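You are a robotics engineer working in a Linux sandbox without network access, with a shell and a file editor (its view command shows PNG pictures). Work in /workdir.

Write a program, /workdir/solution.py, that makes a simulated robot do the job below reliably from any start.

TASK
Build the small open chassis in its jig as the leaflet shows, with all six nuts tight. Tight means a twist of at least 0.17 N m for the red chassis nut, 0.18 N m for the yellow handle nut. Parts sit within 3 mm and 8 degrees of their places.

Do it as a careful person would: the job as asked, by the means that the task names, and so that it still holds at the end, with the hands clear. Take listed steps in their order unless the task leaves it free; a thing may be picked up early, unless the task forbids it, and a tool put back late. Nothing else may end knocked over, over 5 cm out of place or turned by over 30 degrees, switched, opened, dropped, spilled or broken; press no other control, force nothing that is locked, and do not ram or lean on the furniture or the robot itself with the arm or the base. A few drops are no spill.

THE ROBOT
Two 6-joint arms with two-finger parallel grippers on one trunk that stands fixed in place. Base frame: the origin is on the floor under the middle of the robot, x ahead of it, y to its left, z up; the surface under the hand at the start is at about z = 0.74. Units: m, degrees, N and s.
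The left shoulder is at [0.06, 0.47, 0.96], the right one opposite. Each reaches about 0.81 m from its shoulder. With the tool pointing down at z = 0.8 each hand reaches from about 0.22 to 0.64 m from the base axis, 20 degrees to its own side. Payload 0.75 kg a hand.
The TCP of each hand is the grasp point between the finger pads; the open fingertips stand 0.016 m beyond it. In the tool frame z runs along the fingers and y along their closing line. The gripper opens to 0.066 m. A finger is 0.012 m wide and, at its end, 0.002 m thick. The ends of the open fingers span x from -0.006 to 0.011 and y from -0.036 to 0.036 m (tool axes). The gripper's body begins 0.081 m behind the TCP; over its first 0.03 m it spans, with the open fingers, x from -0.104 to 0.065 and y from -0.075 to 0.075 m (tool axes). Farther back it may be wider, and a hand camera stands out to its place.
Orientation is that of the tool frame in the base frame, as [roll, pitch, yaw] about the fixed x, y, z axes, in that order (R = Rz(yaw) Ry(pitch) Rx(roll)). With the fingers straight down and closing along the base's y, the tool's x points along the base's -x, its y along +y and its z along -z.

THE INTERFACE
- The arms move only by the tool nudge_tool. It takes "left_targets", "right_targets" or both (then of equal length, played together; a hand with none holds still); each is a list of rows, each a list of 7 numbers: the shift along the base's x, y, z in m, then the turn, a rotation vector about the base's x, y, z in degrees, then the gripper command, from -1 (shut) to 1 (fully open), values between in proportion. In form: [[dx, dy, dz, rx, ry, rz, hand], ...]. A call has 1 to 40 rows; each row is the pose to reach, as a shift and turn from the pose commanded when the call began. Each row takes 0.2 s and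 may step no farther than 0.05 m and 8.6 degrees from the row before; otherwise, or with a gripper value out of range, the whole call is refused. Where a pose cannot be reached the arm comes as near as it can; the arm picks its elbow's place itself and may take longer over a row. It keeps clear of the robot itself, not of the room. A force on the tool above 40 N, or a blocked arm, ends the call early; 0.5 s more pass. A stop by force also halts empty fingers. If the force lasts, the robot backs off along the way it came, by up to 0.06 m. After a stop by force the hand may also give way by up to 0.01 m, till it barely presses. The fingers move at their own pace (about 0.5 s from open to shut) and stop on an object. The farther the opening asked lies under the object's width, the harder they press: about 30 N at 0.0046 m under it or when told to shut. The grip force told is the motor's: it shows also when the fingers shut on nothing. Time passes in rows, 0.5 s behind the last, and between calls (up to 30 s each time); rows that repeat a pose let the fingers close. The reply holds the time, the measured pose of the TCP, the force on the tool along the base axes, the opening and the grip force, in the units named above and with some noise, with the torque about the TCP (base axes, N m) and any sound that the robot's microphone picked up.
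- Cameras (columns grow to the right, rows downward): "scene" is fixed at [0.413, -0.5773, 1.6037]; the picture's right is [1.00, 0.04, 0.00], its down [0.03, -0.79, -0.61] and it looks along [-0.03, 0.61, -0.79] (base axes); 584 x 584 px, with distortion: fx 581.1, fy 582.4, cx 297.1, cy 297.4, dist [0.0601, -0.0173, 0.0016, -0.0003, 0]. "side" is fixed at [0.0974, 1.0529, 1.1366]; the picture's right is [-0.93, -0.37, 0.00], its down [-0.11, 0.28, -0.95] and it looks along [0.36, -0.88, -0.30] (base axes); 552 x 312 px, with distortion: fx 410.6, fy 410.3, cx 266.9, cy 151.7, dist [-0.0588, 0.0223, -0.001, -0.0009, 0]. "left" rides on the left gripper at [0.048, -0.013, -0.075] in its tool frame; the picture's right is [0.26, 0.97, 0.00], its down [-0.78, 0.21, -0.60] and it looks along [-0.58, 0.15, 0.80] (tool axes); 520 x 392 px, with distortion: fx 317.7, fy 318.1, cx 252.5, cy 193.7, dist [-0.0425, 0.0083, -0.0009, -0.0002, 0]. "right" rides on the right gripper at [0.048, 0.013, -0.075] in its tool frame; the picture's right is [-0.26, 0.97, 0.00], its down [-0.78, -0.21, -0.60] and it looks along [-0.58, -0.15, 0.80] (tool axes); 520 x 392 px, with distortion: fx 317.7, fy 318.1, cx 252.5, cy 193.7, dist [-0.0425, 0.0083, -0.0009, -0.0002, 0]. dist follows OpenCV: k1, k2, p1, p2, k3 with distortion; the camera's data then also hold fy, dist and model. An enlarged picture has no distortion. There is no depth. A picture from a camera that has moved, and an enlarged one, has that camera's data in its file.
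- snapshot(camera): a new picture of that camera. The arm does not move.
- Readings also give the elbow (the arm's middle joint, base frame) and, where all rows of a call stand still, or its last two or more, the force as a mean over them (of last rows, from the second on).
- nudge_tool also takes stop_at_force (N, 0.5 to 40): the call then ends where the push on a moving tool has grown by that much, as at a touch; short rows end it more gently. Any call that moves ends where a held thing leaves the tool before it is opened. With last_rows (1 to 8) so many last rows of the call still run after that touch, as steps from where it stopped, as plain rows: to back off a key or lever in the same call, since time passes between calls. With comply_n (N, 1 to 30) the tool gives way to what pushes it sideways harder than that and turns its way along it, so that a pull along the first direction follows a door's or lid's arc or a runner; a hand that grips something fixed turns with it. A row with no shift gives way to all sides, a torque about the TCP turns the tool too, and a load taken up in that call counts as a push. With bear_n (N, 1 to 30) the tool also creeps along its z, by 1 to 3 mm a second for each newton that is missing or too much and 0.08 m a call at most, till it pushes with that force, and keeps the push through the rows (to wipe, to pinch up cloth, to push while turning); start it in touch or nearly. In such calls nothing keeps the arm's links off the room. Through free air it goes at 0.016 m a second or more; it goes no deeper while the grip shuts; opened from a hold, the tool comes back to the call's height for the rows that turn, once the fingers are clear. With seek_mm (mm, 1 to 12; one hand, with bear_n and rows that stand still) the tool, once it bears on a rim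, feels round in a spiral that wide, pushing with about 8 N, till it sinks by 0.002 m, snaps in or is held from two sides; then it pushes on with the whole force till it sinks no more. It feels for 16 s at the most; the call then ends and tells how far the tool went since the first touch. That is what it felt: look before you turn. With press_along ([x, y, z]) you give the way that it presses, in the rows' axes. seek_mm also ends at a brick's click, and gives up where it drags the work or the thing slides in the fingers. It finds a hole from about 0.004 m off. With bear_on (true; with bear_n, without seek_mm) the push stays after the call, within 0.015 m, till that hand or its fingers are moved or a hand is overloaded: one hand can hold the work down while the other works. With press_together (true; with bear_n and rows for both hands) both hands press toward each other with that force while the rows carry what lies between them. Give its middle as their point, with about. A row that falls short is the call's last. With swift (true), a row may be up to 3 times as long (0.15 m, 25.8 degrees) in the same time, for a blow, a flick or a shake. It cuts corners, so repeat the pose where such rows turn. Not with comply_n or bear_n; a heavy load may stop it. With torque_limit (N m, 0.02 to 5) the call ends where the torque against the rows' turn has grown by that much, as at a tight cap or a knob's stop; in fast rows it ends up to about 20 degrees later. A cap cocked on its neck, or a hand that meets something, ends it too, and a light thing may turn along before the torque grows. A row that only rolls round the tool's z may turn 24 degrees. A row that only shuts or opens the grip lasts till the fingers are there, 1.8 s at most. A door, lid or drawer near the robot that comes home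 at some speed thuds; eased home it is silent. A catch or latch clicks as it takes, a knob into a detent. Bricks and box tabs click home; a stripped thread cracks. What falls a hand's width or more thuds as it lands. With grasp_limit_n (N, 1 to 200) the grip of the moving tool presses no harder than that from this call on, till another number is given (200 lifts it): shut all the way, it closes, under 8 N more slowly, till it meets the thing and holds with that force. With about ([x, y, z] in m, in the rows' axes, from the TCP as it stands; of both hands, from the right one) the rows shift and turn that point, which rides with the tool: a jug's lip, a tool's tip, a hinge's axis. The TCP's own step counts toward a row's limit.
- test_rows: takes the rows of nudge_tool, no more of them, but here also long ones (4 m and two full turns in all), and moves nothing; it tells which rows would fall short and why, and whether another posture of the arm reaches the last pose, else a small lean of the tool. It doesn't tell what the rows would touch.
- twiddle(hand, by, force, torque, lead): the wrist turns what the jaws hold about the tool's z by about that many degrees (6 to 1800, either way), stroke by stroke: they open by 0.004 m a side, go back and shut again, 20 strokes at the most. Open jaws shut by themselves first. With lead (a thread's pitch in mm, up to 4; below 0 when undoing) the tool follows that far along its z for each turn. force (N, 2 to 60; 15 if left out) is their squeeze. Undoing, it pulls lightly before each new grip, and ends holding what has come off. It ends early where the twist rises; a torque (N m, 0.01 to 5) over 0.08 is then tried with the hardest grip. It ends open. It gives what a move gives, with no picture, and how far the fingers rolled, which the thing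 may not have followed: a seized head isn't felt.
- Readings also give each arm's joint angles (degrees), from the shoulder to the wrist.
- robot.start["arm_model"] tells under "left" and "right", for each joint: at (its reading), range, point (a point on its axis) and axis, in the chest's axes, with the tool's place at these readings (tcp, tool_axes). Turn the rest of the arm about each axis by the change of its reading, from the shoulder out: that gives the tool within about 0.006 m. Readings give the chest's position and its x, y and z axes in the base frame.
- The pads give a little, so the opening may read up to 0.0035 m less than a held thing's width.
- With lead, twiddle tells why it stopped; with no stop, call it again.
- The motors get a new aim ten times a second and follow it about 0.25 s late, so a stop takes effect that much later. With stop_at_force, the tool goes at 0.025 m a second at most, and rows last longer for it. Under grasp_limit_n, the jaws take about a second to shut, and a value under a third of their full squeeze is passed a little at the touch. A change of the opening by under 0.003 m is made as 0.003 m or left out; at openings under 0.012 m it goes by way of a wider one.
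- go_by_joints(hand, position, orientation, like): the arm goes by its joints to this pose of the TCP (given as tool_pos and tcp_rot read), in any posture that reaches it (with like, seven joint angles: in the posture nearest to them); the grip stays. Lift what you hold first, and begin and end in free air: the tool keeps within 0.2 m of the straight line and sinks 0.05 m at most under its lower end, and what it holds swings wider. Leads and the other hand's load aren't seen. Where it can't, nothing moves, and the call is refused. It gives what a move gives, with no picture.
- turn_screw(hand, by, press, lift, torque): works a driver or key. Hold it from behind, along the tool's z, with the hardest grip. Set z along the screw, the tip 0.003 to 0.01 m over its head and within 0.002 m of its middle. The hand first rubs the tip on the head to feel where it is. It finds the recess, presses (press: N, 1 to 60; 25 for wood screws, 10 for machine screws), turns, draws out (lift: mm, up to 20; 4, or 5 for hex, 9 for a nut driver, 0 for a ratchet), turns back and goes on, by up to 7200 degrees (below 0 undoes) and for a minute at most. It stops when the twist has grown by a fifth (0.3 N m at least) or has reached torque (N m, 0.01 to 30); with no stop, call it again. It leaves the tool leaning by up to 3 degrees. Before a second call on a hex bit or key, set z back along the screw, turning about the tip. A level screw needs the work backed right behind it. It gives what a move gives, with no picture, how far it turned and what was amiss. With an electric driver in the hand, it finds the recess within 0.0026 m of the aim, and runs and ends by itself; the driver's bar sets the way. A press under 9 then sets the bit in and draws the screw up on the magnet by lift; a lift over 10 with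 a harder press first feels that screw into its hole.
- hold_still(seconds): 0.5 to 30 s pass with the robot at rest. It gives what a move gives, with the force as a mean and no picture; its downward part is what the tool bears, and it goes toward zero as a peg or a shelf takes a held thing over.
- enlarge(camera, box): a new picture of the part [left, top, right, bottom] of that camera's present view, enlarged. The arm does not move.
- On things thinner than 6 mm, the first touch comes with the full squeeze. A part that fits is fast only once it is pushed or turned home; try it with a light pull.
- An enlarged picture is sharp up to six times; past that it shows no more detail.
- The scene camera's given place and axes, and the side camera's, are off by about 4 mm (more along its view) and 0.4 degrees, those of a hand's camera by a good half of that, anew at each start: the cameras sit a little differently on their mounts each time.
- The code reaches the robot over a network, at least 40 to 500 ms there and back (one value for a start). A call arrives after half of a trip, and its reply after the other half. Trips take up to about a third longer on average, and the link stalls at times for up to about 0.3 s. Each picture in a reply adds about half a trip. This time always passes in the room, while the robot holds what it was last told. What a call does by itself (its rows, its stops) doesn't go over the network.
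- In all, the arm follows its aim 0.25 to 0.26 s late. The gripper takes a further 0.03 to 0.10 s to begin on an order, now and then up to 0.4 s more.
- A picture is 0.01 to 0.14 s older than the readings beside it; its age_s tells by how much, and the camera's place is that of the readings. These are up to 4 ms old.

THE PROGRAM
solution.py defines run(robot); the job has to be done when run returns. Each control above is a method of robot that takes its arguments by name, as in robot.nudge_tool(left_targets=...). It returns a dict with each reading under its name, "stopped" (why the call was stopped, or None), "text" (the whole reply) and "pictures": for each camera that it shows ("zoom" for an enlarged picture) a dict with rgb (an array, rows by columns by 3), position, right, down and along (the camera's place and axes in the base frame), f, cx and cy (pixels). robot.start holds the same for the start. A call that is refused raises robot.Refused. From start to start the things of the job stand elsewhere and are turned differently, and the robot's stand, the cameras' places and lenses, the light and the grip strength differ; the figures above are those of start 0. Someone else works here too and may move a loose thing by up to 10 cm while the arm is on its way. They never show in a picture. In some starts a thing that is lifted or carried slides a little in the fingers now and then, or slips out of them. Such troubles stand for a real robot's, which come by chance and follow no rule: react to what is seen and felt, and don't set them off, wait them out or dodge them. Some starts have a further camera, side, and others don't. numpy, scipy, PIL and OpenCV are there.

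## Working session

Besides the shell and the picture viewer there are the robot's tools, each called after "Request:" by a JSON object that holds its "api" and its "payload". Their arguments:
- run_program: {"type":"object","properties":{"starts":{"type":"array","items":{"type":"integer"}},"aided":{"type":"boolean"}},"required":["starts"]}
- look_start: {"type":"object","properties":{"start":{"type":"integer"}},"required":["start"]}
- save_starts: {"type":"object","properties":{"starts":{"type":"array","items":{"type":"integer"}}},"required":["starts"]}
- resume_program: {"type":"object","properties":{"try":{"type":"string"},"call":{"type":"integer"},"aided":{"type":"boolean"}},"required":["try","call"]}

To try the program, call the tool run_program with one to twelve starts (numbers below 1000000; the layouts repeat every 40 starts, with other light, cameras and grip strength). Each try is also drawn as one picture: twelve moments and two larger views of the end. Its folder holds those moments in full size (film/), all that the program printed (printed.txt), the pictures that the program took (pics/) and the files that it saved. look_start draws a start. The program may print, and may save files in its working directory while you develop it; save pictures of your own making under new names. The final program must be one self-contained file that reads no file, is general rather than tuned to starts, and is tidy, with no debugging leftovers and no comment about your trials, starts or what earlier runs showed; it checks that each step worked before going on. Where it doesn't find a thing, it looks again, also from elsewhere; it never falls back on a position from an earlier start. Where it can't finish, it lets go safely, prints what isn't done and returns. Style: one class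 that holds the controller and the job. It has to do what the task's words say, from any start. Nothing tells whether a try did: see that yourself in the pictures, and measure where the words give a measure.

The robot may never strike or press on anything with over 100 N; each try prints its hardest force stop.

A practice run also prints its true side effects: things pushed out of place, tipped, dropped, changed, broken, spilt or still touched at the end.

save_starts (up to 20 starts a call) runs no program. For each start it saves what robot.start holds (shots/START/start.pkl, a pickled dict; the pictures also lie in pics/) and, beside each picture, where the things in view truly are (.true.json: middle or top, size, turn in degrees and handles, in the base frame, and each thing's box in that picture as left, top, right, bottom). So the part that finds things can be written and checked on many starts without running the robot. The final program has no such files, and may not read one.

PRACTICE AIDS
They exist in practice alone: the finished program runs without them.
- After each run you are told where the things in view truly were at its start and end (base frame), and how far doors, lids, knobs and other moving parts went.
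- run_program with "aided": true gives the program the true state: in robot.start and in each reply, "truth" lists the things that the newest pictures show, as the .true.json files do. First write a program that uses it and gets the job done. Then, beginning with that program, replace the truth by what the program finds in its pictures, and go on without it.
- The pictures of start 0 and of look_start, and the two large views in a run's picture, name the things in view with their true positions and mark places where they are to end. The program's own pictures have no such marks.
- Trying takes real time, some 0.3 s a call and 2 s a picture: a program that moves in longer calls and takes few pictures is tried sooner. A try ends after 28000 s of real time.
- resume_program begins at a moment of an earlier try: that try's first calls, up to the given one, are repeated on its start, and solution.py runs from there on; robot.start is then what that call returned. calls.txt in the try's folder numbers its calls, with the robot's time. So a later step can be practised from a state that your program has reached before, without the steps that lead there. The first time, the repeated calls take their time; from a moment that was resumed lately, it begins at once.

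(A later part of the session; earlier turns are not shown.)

Request:
{"api": "run_program", "payload": {"starts": [50,120,122,125,126,129,132,134,135,137,138,139], "aided": true}}

```text
start 50: the program ran to its end; ended at 2545 s after 1409 calls; force stops 0; side effects: none; picture: runs/034_start50/film.png
truly, at the start (base frame, m): chassis foot middle [0.328, 0.405, 0.773], turned -133.0 degrees; chassis foot middle [0.261, 0.15, 0.773], turned 6.0 degrees; chassis foot middle [0.253, -0.162, 0.773], turned -170.0 degrees; chassis foot middle [0.311, -0.158, 0.773], turned -24.0 degrees; long black rail middle [0.386, 0.286, 0.755], turned -3.0 degrees; black cross rail middle [0.512, 0.391, 0.791], turned 0.0 degrees; silver upright middle [0.23, 0.391, 0.77], turned 61.0 degrees; blue board carrier middle [0.434, -0.13, 0.748], turned -5.0 degrees; long black rail middle [0.409, 0.342, 0.755], turned 3.0 degrees; black cross rail middle [0.465, 0.452, 0.791], turned 2.0 degrees; silver upright middle [0.352, 0.571, 0.77], turned 77.0 degrees; blue board carrier middle [0.46, -0.189, 0.748], turned 11.0 degrees; orange carrying handle middle [0.333, -0.028, 0.758], turned 169.0 degrees; red chassis nut middle [0.45, -0.303, 0.747], turned 113.0 degrees; red chassis nut middle [0.399, -0.276, 0.747], turned 19.0 degrees; red chassis nut middle [0.634, -0.161, 0.747], turned 40.0 degrees
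truly, at the end (base frame, m): chassis foot middle [0.37, 0.011, 0.786], turned 155.0 degrees; chassis foot middle [0.491, 0.01, 0.782], turned -1.0 degrees; chassis foot middle [0.37, 0.191, 0.782], turned 180.0 degrees; chassis foot middle [0.49, 0.19, 0.781], turned 0.0 degrees; long black rail middle [0.371, 0.101, 0.783], turned -90.0 degrees; black cross rail middle [0.432, 0.19, 0.837], turned -1.0 degrees; silver upright middle [0.23, 0.391, 0.77], turned 61.0 degrees; blue board carrier middle [0.434, -0.13, 0.748], turned -5.0 degrees; long black rail middle [0.49, 0.099, 0.778], turned -90.0 degrees; black cross rail middle [0.432, 0.01, 0.837], turned -1.0 degrees; silver upright middle [0.352, 0.571, 0.77], turned 77.0 degrees; blue board carrier middle [0.46, -0.189, 0.748], turned 11.0 degrees; orange carrying handle middle [0.333, -0.028, 0.758], turned 169.0 degrees; red chassis nut middle [0.371, 0.011, 0.815], turned 132.0 degrees; red chassis nut middle [0.337, -0.235, 0.747], turned 31.0 degrees; red chassis nut middle [0.634, -0.161, 0.747], turned 40.0 degrees
789 1345s the hand's camera does not see the red nut
914 1584s stopped in row 6 (left hand): the held thing left the tool; the commanded pose is now the measured one
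943 1651s stopped in row 16 (right hand): the held thing left the tool; the commanded pose is now the measured one
1221 2185s the red nut has not come tight
1409 2544s the red nut has not come tight
stopped early
end 1409 2543.9 10 1

start 120: the program ran to its end; ended at 2482 s after 1218 calls; force stops 0; side effects: none; picture: runs/034_start120/film.png
truly, at the start (base frame, m): chassis foot middle [0.298, 0.329, 0.773], turned -86.0 degrees; chassis foot middle [0.303, 0.027, 0.773], turned 134.0 degrees; chassis foot middle [0.352, 0.258, 0.773], turned -58.0 degrees; chassis foot middle [0.533, -0.024, 0.773], turned -162.0 degrees; long black rail middle [0.429, 0.328, 0.755], turned 1.0 degrees; black cross rail middle [0.496, 0.438, 0.791], turned 13.0 degrees; silver upright middle [0.319, 0.455, 0.77], turned -45.0 degrees; blue board carrier middle [0.495, -0.078, 0.748], turned 0.0 degrees; long black rail middle [0.462, 0.377, 0.755], turned 2.0 degrees; black cross rail middle [0.55, 0.542, 0.791], turned -21.0 degrees; silver upright middle [0.625, 0.405, 0.77], turned 64.0 degrees; blue board carrier middle [0.561, -0.189, 0.748], turned -16.0 degrees; orange carrying handle middle [0.379, -0.033, 0.758], turned 5.0 degrees; red chassis nut middle [0.315, -0.109, 0.747], turned -87.0 degrees; red chassis nut middle [0.641, -0.128, 0.747], turned 156.0 degrees; red chassis nut middle [0.386, -0.107, 0.747], turned 89.0 degrees
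truly, at the end (base frame, m): chassis foot middle [0.54, 0.24, 0.781], turned -90.0 degrees; chassis foot middle [0.541, 0.059, 0.782], turned 90.0 degrees; chassis foot middle [0.421, 0.06, 0.785], turned -98.0 degrees; chassis foot middle [0.42, 0.24, 0.781], turned -90.0 degrees; long black rail middle [0.42, 0.15, 0.781], turned -90.0 degrees; black cross rail middle [0.482, 0.059, 0.836], turned 0.0 degrees; silver upright middle [0.319, 0.455, 0.77], turned -45.0 degrees; blue board carrier middle [0.495, -0.078, 0.748], turned 0.0 degrees; long black rail middle [0.541, 0.149, 0.778], turned -90.0 degrees; black cross rail middle [0.485, 0.17, 0.795], turned 3.0 degrees; silver upright middle [0.625, 0.405, 0.77], turned 64.0 degrees; blue board carrier middle [0.561, -0.189, 0.748], turned -16.0 degrees; orange carrying handle middle [0.379, -0.033, 0.758], turned 5.0 degrees; red chassis nut middle [0.542, 0.059, 0.811], turned 158.0 degrees; red chassis nut middle [0.641, -0.128, 0.747], turned 156.0 degrees; red chassis nut middle [0.421, 0.06, 0.814], turned 54.0 degrees
376 722s stopped in row 6 (left hand): the held thing left the tool; the commanded pose is now the measured one
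848 1720s stopped in row 10 (left hand): the held thing left the tool; the commanded pose is now the measured one
879 1794s stopped in row 15 (left hand): the held thing left the tool; the commanded pose is now the measured one
1074 2193s the red nut has not come tight
1218 2480s the red nut has not come tight
stopped early
end 1218 2479.7 10 1

start 122: the program ran to its end; ended at 2683 s after 1604 calls; force stops 0; side effects: none; picture: runs/034_start122/film.png
truly, at the start (base frame, m): chassis foot middle [0.298, 0.116, 0.773], turned 171.0 degrees; chassis foot middle [0.306, 0.06, 0.773], turned -136.0 degrees; chassis foot middle [0.326, -0.166, 0.773], turned -121.0 degrees; chassis foot middle [0.417, -0.292, 0.773], turned 110.0 degrees; long black rail middle [0.435, 0.182, 0.755], turned 1.0 degrees; black cross rail middle [0.496, 0.301, 0.791], turned -4.0 degrees; silver upright middle [0.697, 0.244, 0.77], turned -151.0 degrees; blue board carrier middle [0.503, -0.221, 0.748], turned -7.0 degrees; long black rail middle [0.501, 0.237, 0.755], turned -8.0 degrees; black cross rail middle [0.523, 0.372, 0.791], turned -15.0 degrees; silver upright middle [0.408, 0.139, 0.77], turned -28.0 degrees; blue board carrier middle [0.537, -0.299, 0.748], turned 0.0 degrees; orange carrying handle middle [0.471, -0.154, 0.758], turned 1.0 degrees; red chassis nut middle [0.354, -0.284, 0.747], turned 84.0 degrees; red chassis nut middle [0.402, -0.401, 0.747], turned -35.0 degrees; red chassis nut middle [0.53, -0.341, 0.747], turned -8.0 degrees
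truly, at the end (base frame, m): chassis foot middle [0.54, 0.09, 0.781], turned 88.0 degrees; chassis foot middle [0.42, 0.09, 0.781], turned 178.0 degrees; chassis foot middle [0.54, -0.09, 0.781], turned 89.0 degrees; chassis foot middle [0.42, -0.09, 0.781], turned 179.0 degrees; long black rail middle [0.54, -0.001, 0.778], turned -90.0 degrees; black cross rail middle [0.481, -0.091, 0.834], turned -180.0 degrees; silver upright middle [0.697, 0.244, 0.77], turned -151.0 degrees; blue board carrier middle [0.481, 0.035, 0.791], turned 0.0 degrees; long black rail middle [0.421, 0.0, 0.778], turned -90.0 degrees; black cross rail middle [0.48, 0.089, 0.834], turned 0.0 degrees; silver upright middle [0.408, 0.139, 0.77], turned -29.0 degrees; blue board carrier middle [0.481, -0.035, 0.791], turned 0.0 degrees; orange carrying handle middle [0.471, -0.154, 0.758], turned 1.0 degrees; red chassis nut middle [0.42, -0.09, 0.81], turned 100.0 degrees; red chassis nut middle [0.42, 0.09, 0.81], turned -46.0 degrees; red chassis nut middle [0.54, -0.09, 0.81], turned -71.0 degrees
331 560s the hand's camera does not see the long rail
stopped early
end 1604 2683.3 14 4

start 125: the program ran to its end; ended at 2399 s after 1514 calls; force stops 0; side effects: none; picture: runs/034_start125/film.png
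truly, at the start (base frame, m): chassis foot middle [0.339, 0.255, 0.773], turned -128.0 degrees; chassis foot middle [0.303, 0.367, 0.773], turned 149.0 degrees; chassis foot middle [0.388, -0.235, 0.773], turned -70.0 degrees; chassis foot middle [0.363, 0.152, 0.773], turned 52.0 degrees; long black rail middle [0.463, 0.323, 0.755], turned 0.0 degrees; black cross rail middle [0.45, 0.453, 0.791], turned -5.0 degrees; silver upright middle [0.293, 0.449, 0.77], turned -67.0 degrees; blue board carrier middle [0.482, -0.106, 0.748], turned -5.0 degrees; long black rail middle [0.505, 0.392, 0.755], turned 1.0 degrees; black cross rail middle [0.47, 0.501, 0.791], turned -1.0 degrees; silver upright middle [0.485, 0.582, 0.77], turned 55.0 degrees; blue board carrier middle [0.666, -0.202, 0.748], turned 86.0 degrees; orange carrying handle middle [0.402, -0.038, 0.758], turned -17.0 degrees; red chassis nut middle [0.368, -0.131, 0.747], turned -22.0 degrees; red chassis nut middle [0.31, -0.158, 0.747], turned -123.0 degrees; red chassis nut middle [0.502, -0.255, 0.747], turned -176.0 degrees
truly, at the end (base frame, m): chassis foot middle [0.42, 0.06, 0.781], turned 180.0 degrees; chassis foot middle [0.54, 0.24, 0.781], turned 179.0 degrees; chassis foot middle [0.42, 0.24, 0.781], turned -2.0 degrees; chassis foot middle [0.54, 0.06, 0.781], turned 180.0 degrees; long black rail middle [0.42, 0.15, 0.778], turned -90.0 degrees; black cross rail middle [0.48, 0.06, 0.834], turned 0.0 degrees; silver upright middle [0.293, 0.449, 0.77], turned -67.0 degrees; blue board carrier middle [0.48, 0.114, 0.791], turned 179.0 degrees; long black rail middle [0.539, 0.149, 0.778], turned -90.0 degrees; black cross rail middle [0.48, 0.239, 0.834], turned 0.0 degrees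; silver upright middle [0.485, 0.582, 0.77], turned 55.0 degrees; blue board carrier middle [0.48, 0.185, 0.791], turned 180.0 degrees; orange carrying handle middle [0.402, -0.038, 0.758], turned -17.0 degrees; red chassis nut middle [0.54, 0.06, 0.81], turned 69.0 degrees; red chassis nut middle [0.54, 0.24, 0.81], turned -137.0 degrees; red chassis nut middle [0.42, 0.24, 0.81], turned -123.0 degrees
stopped early
end 1514 2398.6 14 4

start 126: the program ran to its end; ended at 3002 s after 2135 calls; force stops 0; side effects: none; picture: runs/034_start126/film.png
truly, at the start (base frame, m): chassis foot middle [0.295, 0.07, 0.773], turned -55.0 degrees; chassis foot middle [0.34, 0.143, 0.773], turned -160.0 degrees; chassis foot middle [0.49, -0.149, 0.773], turned -115.0 degrees; chassis foot middle [0.539, -0.144, 0.773], turned -165.0 degrees; long black rail middle [0.462, 0.287, 0.755], turned -1.0 degrees; black cross rail middle [0.438, 0.398, 0.791], turned -2.0 degrees; silver upright middle [0.286, 0.21, 0.77], turned -16.0 degrees; blue board carrier middle [0.462, -0.072, 0.748], turned -8.0 degrees; long black rail middle [0.402, 0.332, 0.755], turned 5.0 degrees; black cross rail middle [0.393, 0.49, 0.791], turned -13.0 degrees; silver upright middle [0.308, 0.389, 0.77], turned -177.0 degrees; blue board carrier middle [0.444, -0.256, 0.748], turned -178.0 degrees; orange carrying handle middle [0.34, 0.003, 0.758], turned 89.0 degrees; red chassis nut middle [0.438, -0.156, 0.747], turned -124.0 degrees; red chassis nut middle [0.33, -0.207, 0.747], turned 163.0 degrees; red chassis nut middle [0.642, -0.228, 0.747], turned 95.0 degrees
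truly, at the end (base frame, m): chassis foot middle [0.541, 0.01, 0.783], turned -91.0 degrees; chassis foot middle [0.541, 0.19, 0.782], turned -90.0 degrees; chassis foot middle [0.421, 0.19, 0.782], turned 0.0 degrees; chassis foot middle [0.422, 0.009, 0.787], turned 117.0 degrees; long black rail middle [0.541, 0.1, 0.779], turned -90.0 degrees; black cross rail middle [0.483, 0.011, 0.838], turned 0.0 degrees; silver upright middle [0.286, 0.21, 0.77], turned -16.0 degrees; blue board carrier middle [0.462, -0.072, 0.748], turned -8.0 degrees; long black rail middle [0.422, 0.1, 0.782], turned -90.0 degrees; black cross rail middle [0.483, 0.191, 0.836], turned 1.0 degrees; silver upright middle [0.308, 0.389, 0.77], turned -177.0 degrees; blue board carrier middle [0.444, -0.256, 0.748], turned -178.0 degrees; orange carrying handle middle [0.34, 0.003, 0.758], turned 89.0 degrees; red chassis nut middle [0.423, 0.01, 0.816], turned 7.0 degrees; red chassis nut middle [0.33, -0.207, 0.747], turned 163.0 degrees; red chassis nut middle [0.542, 0.01, 0.812], turned 20.0 degrees
308 412s the foot does not enter its place
519 612s the foot does not enter its place
750 841s the foot does not enter its place
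2040 2829s the red nut has not come tight
stopped early
end 2135 3002.1 10 1

start 129: the program ran to its end; ended at 2457 s after 1513 calls; force stops 0; side effects: none; picture: runs/034_start129/film.png
truly, at the start (base frame, m): chassis foot middle [0.468, -0.226, 0.773], turned -128.0 degrees; chassis foot middle [0.345, 0.106, 0.773], turned 36.0 degrees; chassis foot middle [0.439, -0.17, 0.773], turned -19.0 degrees; chassis foot middle [0.395, -0.268, 0.773], turned -12.0 degrees; long black rail middle [0.468, 0.219, 0.755], turned 12.0 degrees; black cross rail middle [0.553, 0.342, 0.791], turned -7.0 degrees; silver upright middle [0.303, 0.165, 0.77], turned -31.0 degrees; blue board carrier middle [0.633, -0.38, 0.748], turned 177.0 degrees; long black rail middle [0.44, 0.288, 0.755], turned 1.0 degrees; black cross rail middle [0.566, 0.415, 0.791], turned -23.0 degrees; silver upright middle [0.342, 0.448, 0.77], turned 30.0 degrees; blue board carrier middle [0.573, -0.231, 0.748], turned -129.0 degrees; orange carrying handle middle [0.443, -0.109, 0.758], turned 2.0 degrees; red chassis nut middle [0.359, -0.413, 0.747], turned 84.0 degrees; red chassis nut middle [0.501, -0.352, 0.747], turned 14.0 degrees; red chassis nut middle [0.35, -0.233, 0.747], turned 159.0 degrees
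truly, at the end (base frame, m): chassis foot middle [0.42, -0.04, 0.781], turned -92.0 degrees; chassis foot middle [0.54, 0.14, 0.781], turned 88.0 degrees; chassis foot middle [0.54, -0.04, 0.781], turned -2.0 degrees; chassis foot middle [0.42, 0.14, 0.781], turned 88.0 degrees; long black rail middle [0.539, 0.049, 0.778], turned -90.0 degrees; black cross rail middle [0.48, 0.139, 0.834], turned 0.0 degrees; silver upright middle [0.303, 0.165, 0.77], turned -31.0 degrees; blue board carrier middle [0.48, 0.015, 0.791], turned -180.0 degrees; long black rail middle [0.421, 0.05, 0.778], turned -90.0 degrees; black cross rail middle [0.481, -0.04, 0.834], turned 0.0 degrees; silver upright middle [0.342, 0.448, 0.77], turned 30.0 degrees; blue board carrier middle [0.48, 0.084, 0.791], turned 0.0 degrees; orange carrying handle middle [0.443, -0.109, 0.758], turned 2.0 degrees; red chassis nut middle [0.42, -0.04, 0.81], turned 93.0 degrees; red chassis nut middle [0.54, -0.04, 0.81], turned 61.0 degrees; red chassis nut middle [0.42, 0.14, 0.81], turned -112.0 degrees
stopped early
end 1513 2457.1 14 4

start 132: the program ran to its end; ended at 3002 s after 1554 calls; force stops 0; side effects: none; picture: runs/034_start132/film.png
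truly, at the start (base frame, m): chassis foot middle [0.347, 0.054, 0.773], turned 24.0 degrees; chassis foot middle [0.494, -0.125, 0.773], turned 40.0 degrees; chassis foot middle [0.344, -0.201, 0.773], turned -118.0 degrees; chassis foot middle [0.346, -0.063, 0.773], turned 67.0 degrees; long black rail middle [0.512, 0.262, 0.755], turned -5.0 degrees; black cross rail middle [0.477, 0.395, 0.791], turned -10.0 degrees; silver upright middle [0.361, 0.525, 0.77], turned -91.0 degrees; blue board carrier middle [0.687, -0.205, 0.748], turned 81.0 degrees; long black rail middle [0.473, 0.326, 0.755], turned -8.0 degrees; black cross rail middle [0.517, 0.473, 0.791], turned -11.0 degrees; silver upright middle [0.641, 0.36, 0.77], turned 40.0 degrees; blue board carrier middle [0.509, -0.24, 0.748], turned -93.0 degrees; orange carrying handle middle [0.509, -0.076, 0.758], turned -3.0 degrees; red chassis nut middle [0.414, -0.241, 0.747], turned 92.0 degrees; red chassis nut middle [0.491, -0.391, 0.747], turned 153.0 degrees; red chassis nut middle [0.45, -0.183, 0.747], turned 138.0 degrees
truly, at the end (base frame, m): chassis foot middle [0.47, 0.01, 0.781], turned -90.0 degrees; chassis foot middle [0.47, 0.19, 0.781], turned 90.0 degrees; chassis foot middle [0.59, 0.19, 0.781], turned 178.0 degrees; chassis foot middle [0.59, 0.01, 0.781], turned -1.0 degrees; long black rail middle [0.59, 0.099, 0.778], turned -90.0 degrees; black cross rail middle [0.53, 0.19, 0.834], turned 0.0 degrees; silver upright middle [0.361, 0.525, 0.77], turned -91.0 degrees; blue board carrier middle [0.687, -0.205, 0.748], turned 81.0 degrees; long black rail middle [0.47, 0.099, 0.778], turned -90.0 degrees; black cross rail middle [0.53, 0.009, 0.834], turned 0.0 degrees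; silver upright middle [0.641, 0.36, 0.77], turned 40.0 degrees; blue board carrier middle [0.509, -0.24, 0.748], turned -93.0 degrees; orange carrying handle middle [0.509, -0.076, 0.758], turned -3.0 degrees; red chassis nut middle [0.59, 0.19, 0.812], turned 102.0 degrees; red chassis nut middle [0.47, 0.01, 0.81], turned 74.0 degrees; red chassis nut middle [0.59, 0.01, 0.81], turned 102.0 degrees
stopped early
end 1554 3001.8 11 2

start 134: the program ran to its end; ended at 1786 s after 1028 calls; force stops 0; side effects: fr nut0 is still touched; picture: runs/034_start134/film.png
truly, at the start (base frame, m): chassis foot middle [0.287, -0.023, 0.773], turned 130.0 degrees; chassis foot middle [0.32, -0.084, 0.773], turned -96.0 degrees; chassis foot middle [0.302, 0.031, 0.773], turned -87.0 degrees; chassis foot middle [0.319, -0.164, 0.773], turned 107.0 degrees; long black rail middle [0.553, 0.502, 0.755], turned 168.0 degrees; black cross rail middle [0.527, 0.33, 0.791], turned 5.0 degrees; silver upright middle [0.279, 0.205, 0.77], turned -38.0 degrees; blue board carrier middle [0.643, -0.277, 0.748], turned -11.0 degrees; long black rail middle [0.4, 0.266, 0.755], turned 7.0 degrees; black cross rail middle [0.338, 0.42, 0.791], turned -33.0 degrees; silver upright middle [0.26, 0.064, 0.77], turned 21.0 degrees; blue board carrier middle [0.438, -0.352, 0.748], turned -168.0 degrees; orange carrying handle middle [0.41, -0.122, 0.758], turned 0.0 degrees; red chassis nut middle [0.425, -0.281, 0.747], turned 175.0 degrees; red chassis nut middle [0.245, -0.291, 0.747], turned -139.0 degrees; red chassis nut middle [0.515, -0.219, 0.747], turned -85.0 degrees
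truly, at the end (base frame, m): chassis foot middle [0.488, -0.039, 0.785], turned 90.0 degrees; chassis foot middle [0.366, 0.14, 0.783], turned -90.0 degrees; chassis foot middle [0.484, 0.14, 0.787], turned -75.0 degrees; chassis foot middle [0.369, -0.041, 0.782], turned 180.0 degrees; long black rail middle [0.487, 0.05, 0.782], turned 92.0 degrees; black cross rail middle [0.428, -0.041, 0.836], turned 1.0 degrees; silver upright middle [0.279, 0.205, 0.77], turned -38.0 degrees; blue board carrier middle [0.643, -0.277, 0.748], turned -11.0 degrees; long black rail middle [0.368, 0.049, 0.779], turned -89.0 degrees; black cross rail middle [0.424, 0.139, 0.838], turned 1.0 degrees; silver upright middle [0.26, 0.064, 0.77], turned 21.0 degrees; blue board carrier middle [0.438, -0.352, 0.748], turned -168.0 degrees; orange carrying handle middle [0.41, -0.122, 0.758], turned 0.0 degrees; red chassis nut middle [0.483, 0.14, 0.816], turned 172.0 degrees; red chassis nut middle [0.245, -0.291, 0.747], turned -139.0 degrees; red chassis nut middle [0.515, -0.219, 0.747], turned -85.0 degrees
828 1412s the hand's camera does not see the red nut
948 1630s stopped in row 11 (left hand): the held thing left the tool; the commanded pose is now the measured one
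974 1685s stopped in row 14 (left hand): the held thing left the tool; the commanded pose is now the measured one
1001 1735s stopped in row 13 (left hand): the held thing left the tool; the commanded pose is now the measured one
1028 1786s stopped in row 14 (left hand): the held thing left the tool; the commanded pose is now the measured one
stopped early
end 1028 1786.1 10 1

start 135: the program ran to its end; ended at 2695 s after 1674 calls; force stops 0; side effects: none; picture: runs/034_start135/film.png
truly, at the start (base frame, m): chassis foot middle [0.463, 0.292, 0.773], turned -126.0 degrees; chassis foot middle [0.345, 0.159, 0.773], turned -157.0 degrees; chassis foot middle [0.412, 0.272, 0.773], turned -64.0 degrees; chassis foot middle [0.623, -0.245, 0.773], turned 2.0 degrees; long black rail middle [0.527, 0.167, 0.755], turned 4.0 degrees; black cross rail middle [0.565, 0.299, 0.791], turned -3.0 degrees; silver upright middle [0.514, 0.405, 0.77], turned 39.0 degrees; blue board carrier middle [0.669, -0.405, 0.748], turned 45.0 degrees; long black rail middle [0.517, 0.218, 0.755], turned 5.0 degrees; black cross rail middle [0.564, 0.339, 0.791], turned -2.0 degrees; silver upright middle [0.341, -0.084, 0.77], turned -5.0 degrees; blue board carrier middle [0.449, -0.286, 0.748], turned -72.0 degrees; orange carrying handle middle [0.461, -0.149, 0.758], turned -17.0 degrees; red chassis nut middle [0.574, -0.408, 0.747], turned -118.0 degrees; red chassis nut middle [0.33, -0.324, 0.747], turned -85.0 degrees; red chassis nut middle [0.37, -0.394, 0.747], turned -142.0 degrees
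truly, at the end (base frame, m): chassis foot middle [0.47, 0.09, 0.781], turned 178.0 degrees; chassis foot middle [0.59, 0.09, 0.781], turned -180.0 degrees; chassis foot middle [0.47, -0.09, 0.781], turned -1.0 degrees; chassis foot middle [0.59, -0.09, 0.781], turned -1.0 degrees; long black rail middle [0.59, -0.001, 0.778], turned -90.0 degrees; black cross rail middle [0.53, -0.09, 0.834], turned 179.0 degrees; silver upright middle [0.514, 0.405, 0.77], turned 39.0 degrees; blue board carrier middle [0.53, 0.035, 0.791], turned 0.0 degrees; long black rail middle [0.47, -0.001, 0.778], turned -90.0 degrees; black cross rail middle [0.53, 0.09, 0.834], turned 0.0 degrees; silver upright middle [0.341, -0.084, 0.77], turned -5.0 degrees; blue board carrier middle [0.531, -0.035, 0.791], turned -180.0 degrees; orange carrying handle middle [0.461, -0.149, 0.758], turned -17.0 degrees; red chassis nut middle [0.59, 0.09, 0.81], turned -71.0 degrees; red chassis nut middle [0.47, 0.09, 0.81], turned -57.0 degrees; red chassis nut middle [0.47, -0.09, 0.81], turned -74.0 degrees
1236 1957s the hand's camera does not see the red nut
1619 2589s stopped in row 5 (right hand): the held thing left the tool; the commanded pose is now the measured one
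stopped early
end 1674 2694.5 14 4

start 137: the program ran to its end; ended at 3002 s after 1727 calls; force stops 0; side effects: none; picture: runs/034_start137/film.png
truly, at the start (base frame, m): chassis foot middle [0.404, 0.142, 0.773], turned -51.0 degrees; chassis foot middle [0.344, 0.141, 0.773], turned 159.0 degrees; chassis foot middle [0.402, 0.026, 0.773], turned 146.0 degrees; chassis foot middle [0.619, -0.05, 0.773], turned 177.0 degrees; long black rail middle [0.509, 0.337, 0.755], turned -2.0 degrees; black cross rail middle [0.651, 0.452, 0.791], turned -5.0 degrees; silver upright middle [0.436, 0.458, 0.77], turned 142.0 degrees; blue board carrier middle [0.524, -0.102, 0.748], turned 2.0 degrees; long black rail middle [0.552, 0.393, 0.755], turned -3.0 degrees; black cross rail middle [0.63, 0.538, 0.791], turned 4.0 degrees; silver upright middle [0.36, 0.236, 0.77], turned -48.0 degrees; blue board carrier middle [0.485, -0.301, 0.748], turned 135.0 degrees; orange carrying handle middle [0.443, -0.042, 0.758], turned -177.0 degrees; red chassis nut middle [0.378, -0.28, 0.747], turned 99.0 degrees; red chassis nut middle [0.455, -0.183, 0.747], turned -82.0 degrees; red chassis nut middle [0.644, -0.149, 0.747], turned -144.0 degrees
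truly, at the end (base frame, m): chassis foot middle [0.47, 0.06, 0.781], turned -92.0 degrees; chassis foot middle [0.59, 0.24, 0.781], turned 178.0 degrees; chassis foot middle [0.59, 0.06, 0.781], turned 90.0 degrees; chassis foot middle [0.47, 0.24, 0.781], turned -92.0 degrees; long black rail middle [0.47, 0.15, 0.778], turned -90.0 degrees; black cross rail middle [0.529, 0.06, 0.834], turned 0.0 degrees; silver upright middle [0.436, 0.458, 0.77], turned 142.0 degrees; blue board carrier middle [0.524, -0.102, 0.748], turned 2.0 degrees; long black rail middle [0.59, 0.149, 0.778], turned -90.0 degrees; black cross rail middle [0.53, 0.24, 0.834], turned 0.0 degrees; silver upright middle [0.36, 0.236, 0.77], turned -48.0 degrees; blue board carrier middle [0.485, -0.301, 0.748], turned 135.0 degrees; orange carrying handle middle [0.443, -0.042, 0.758], turned -177.0 degrees; red chassis nut middle [0.59, 0.24, 0.81], turned 144.0 degrees; red chassis nut middle [0.59, 0.06, 0.81], turned 179.0 degrees; red chassis nut middle [0.47, 0.06, 0.81], turned 133.0 degrees
1554 2639s stopped in row 21 (left hand): the held thing left the tool; the commanded pose is now the measured one
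stopped early
end 1727 3001.7 12 4

start 138: the program ran to its end; ended at 2670 s after 1415 calls; force stops 0; side effects: none; picture: runs/034_start138/film.png
truly, at the start (base frame, m): chassis foot middle [0.252, 0.027, 0.773], turned 82.0 degrees; chassis foot middle [0.299, -0.054, 0.773], turned -164.0 degrees; chassis foot middle [0.336, -0.274, 0.773], turned -37.0 degrees; chassis foot middle [0.255, -0.12, 0.773], turned -77.0 degrees; long black rail middle [0.316, 0.226, 0.755], turned 24.0 degrees; black cross rail middle [0.415, 0.326, 0.791], turned 3.0 degrees; silver upright middle [0.462, 0.261, 0.77], turned 70.0 degrees; blue board carrier middle [0.381, -0.195, 0.748], turned -7.0 degrees; long black rail middle [0.399, 0.483, 0.755], turned 161.0 degrees; black cross rail middle [0.557, 0.392, 0.791], turned 13.0 degrees; silver upright middle [0.41, 0.373, 0.77], turned 124.0 degrees; blue board carrier middle [0.562, -0.378, 0.748], turned 102.0 degrees; orange carrying handle middle [0.401, -0.13, 0.758], turned 1.0 degrees; red chassis nut middle [0.318, -0.428, 0.747], turned 61.0 degrees; red chassis nut middle [0.659, -0.19, 0.747], turned -1.0 degrees; red chassis nut middle [0.395, -0.248, 0.747], turned 96.0 degrees
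truly, at the end (base frame, m): chassis foot middle [0.49, 0.14, 0.781], turned -2.0 degrees; chassis foot middle [0.49, -0.04, 0.781], turned 89.0 degrees; chassis foot middle [0.37, -0.04, 0.781], turned -2.0 degrees; chassis foot middle [0.37, 0.14, 0.781], turned -92.0 degrees; long black rail middle [0.37, 0.049, 0.778], turned -90.0 degrees; black cross rail middle [0.43, 0.14, 0.834], turned 0.0 degrees; silver upright middle [0.462, 0.261, 0.77], turned 70.0 degrees; blue board carrier middle [0.431, 0.015, 0.791], turned 0.0 degrees; long black rail middle [0.49, 0.049, 0.778], turned -90.0 degrees; black cross rail middle [0.431, -0.041, 0.834], turned 0.0 degrees; silver upright middle [0.41, 0.373, 0.77], turned 124.0 degrees; blue board carrier middle [0.431, 0.085, 0.791], turned 180.0 degrees; orange carrying handle middle [0.401, -0.13, 0.758], turned 1.0 degrees; red chassis nut middle [0.49, 0.14, 0.81], turned 26.0 degrees; red chassis nut middle [0.37, 0.14, 0.81], turned -22.0 degrees; red chassis nut middle [0.49, -0.04, 0.81], turned 14.0 degrees
267 550s the hand's camera does not see the long rail
stopped early
end 1415 2669.3 14 4

start 139: the program ran to its end; ended at 3000 s after 1488 calls; force stops 0; side effects: fr nut2 is still touched; picture: runs/034_start139/film.png
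truly, at the start (base frame, m): chassis foot middle [0.398, 0.115, 0.773], turned -169.0 degrees; chassis foot middle [0.396, -0.02, 0.773], turned 19.0 degrees; chassis foot middle [0.338, 0.183, 0.773], turned -166.0 degrees; chassis foot middle [0.406, 0.046, 0.773], turned -72.0 degrees; long black rail middle [0.448, 0.251, 0.755], turned -8.0 degrees; black cross rail middle [0.607, 0.321, 0.791], turned -9.0 degrees; silver upright middle [0.567, 0.533, 0.77], turned -64.0 degrees; blue board carrier middle [0.732, -0.294, 0.748], turned -88.0 degrees; long black rail middle [0.432, 0.44, 0.755], turned 179.0 degrees; black cross rail middle [0.602, 0.372, 0.791], turned 2.0 degrees; silver upright middle [0.711, 0.38, 0.77], turned -50.0 degrees; blue board carrier middle [0.496, -0.381, 0.748], turned 118.0 degrees; orange carrying handle middle [0.477, -0.122, 0.758], turned 8.0 degrees; red chassis nut middle [0.377, -0.355, 0.747], turned -148.0 degrees; red chassis nut middle [0.524, -0.211, 0.747], turned -130.0 degrees; red chassis nut middle [0.526, -0.277, 0.747], turned 178.0 degrees
truly, at the end (base frame, m): chassis foot middle [0.59, -0.04, 0.782], turned 180.0 degrees; chassis foot middle [0.59, 0.14, 0.781], turned -91.0 degrees; chassis foot middle [0.47, 0.14, 0.781], turned -90.0 degrees; chassis foot middle [0.471, -0.04, 0.782], turned -90.0 degrees; long black rail middle [0.59, 0.049, 0.778], turned -89.0 degrees; black cross rail middle [0.531, -0.04, 0.835], turned 180.0 degrees; silver upright middle [0.567, 0.533, 0.77], turned -64.0 degrees; blue board carrier middle [0.732, -0.294, 0.748], turned -88.0 degrees; long black rail middle [0.471, 0.05, 0.778], turned 90.0 degrees; black cross rail middle [0.53, 0.139, 0.835], turned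 0.0 degrees; silver upright middle [0.711, 0.38, 0.77], turned -50.0 degrees; blue board carrier middle [0.496, -0.381, 0.748], turned 118.0 degrees; orange carrying handle middle [0.477, -0.122, 0.758], turned 8.0 degrees; red chassis nut middle [0.59, 0.14, 0.81], turned 43.0 degrees; red chassis nut middle [0.59, -0.04, 0.81], turned -133.0 degrees; red chassis nut middle [0.471, -0.039, 0.811], turned -57.0 degrees
stopped early
end 1488 3000.3 11 2
```

```bash
cd /workdir; ls; ls runs 2>/dev/null | tail -20; wc -l src/*; cat lg.sh; cat e18.py
```

```text
__pycache__
a1.py
build.py
cal1.py
cal2.py
cal3.py
dbg.py
dev.py
devtools.py
dimfit.py
dimparts.py
dims.py
dimshapes.py
dimviews.pkl
e10.py
e11.py
e12.py
e13.py
e14.py
e15.py
e16.py
e17.py
e18.py
ed.py
exp1.py
exp2.py
exp3.py
exp4.py
exp5.py
exp6.py
exp7.py
exp8.py
exp9.py
expbase.py
fing.py
jigs.pkl
joined.py
kin0.py
lag1.py
lag2.py
lag3.py
lag4.py
lag5.py
lag6.py
lg.sh
n1.py
n2.py
n3.py
o1.py
p1.py
p2.py
p3.py
p4.py
p5.py
p6.py
p7.py
pics
pulls.py
q1.py
q2.py
r1.py
r10.py
r2.py
r3.py
r4.py
r5.py
r6.py
r7.py
r8.py
r9.py
rect.py
runs
s1.py
s2.py
s3.py
s4.py
s5.py
shots
sk.py
solution.py
src
src_old1
src_old2
src_old3
src_old4
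src_spin
st.py
start0
t1.py
t2.py
t3.py
util.py
v1.py
v2.py
v3.py
032_start84
032_start87
032_start88
032_start89
032_start91
032_start93
033_start46
033_start89
034_start120
034_start122
034_start125
034_start126
034_start129
034_start132
034_start134
034_start135
034_start137
034_start138
034_start139
034_start50
    87 src/a_geom.py
   133 src/b_shapes.py
   193 src/c_parts.py
   260 src/d_vision.py
    94 src/d_vision2.py
   202 src/e_arm.py
   240 src/f1_motion.py
   129 src/f2_seeing.py
   154 src/f2b_survey.py
   196 src/f3_planning.py
   299 src/f4_handling.py
   142 src/f5_nuts.py
   110 src/f6_job.py
  2239 total
#!/bin/bash
# lg.sh run from to : compact log
awk -v a=${2:-0} -v b=${3:-99999} '$1>=a && $1<=b' runs/$1/log.txt | grep -v "DUMP\|travel\|  fit[0-9]\|TEXT.*allow a turn" | sed 's/  */ /g' | cut -c1-${4:-150}
class T(X):
    lifts=0
    def read(s,r):
        super().read(r); s.truth=r.get('truth') or s.truth
    def feet(s,nut):
        t=s.truth['things'] if isinstance(s.truth,dict) else s.truth
        c=(s.jig.pose@nut.place)[:2,3]
        return [(f['centre'],f['yaw'],f.get('tilt')) for f in t if f['name']=='chassis foot' and norm(np.array(f['centre'][:2])-c)<0.03]
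    def line_up(s,st,nut,a):
        super().line_up(st,nut,a); s.truth=s.robot.snapshot(camera='scene').get('truth') or s.truth; s.ncall+=1; s.say('FOOT',s.feet(nut))
    def run_down(s,st,nut):
        s.lifts=(1 if st.lean==0 else 2)*(len(nut.tries)==1); super().run_down(st,nut)
    def swing(s,st,c,a,b,**k):
        if s.lifts and st.arm.grip==-1:
            s.lifts-=1; c=c+EZ*0.012; s.felt=s.felt+['LIFT']
        return super().swing(st,c,a,b,**k)
def run(robot):
    go(robot,T,until='carrier',MAXSET=4,TMAX=3000)
```

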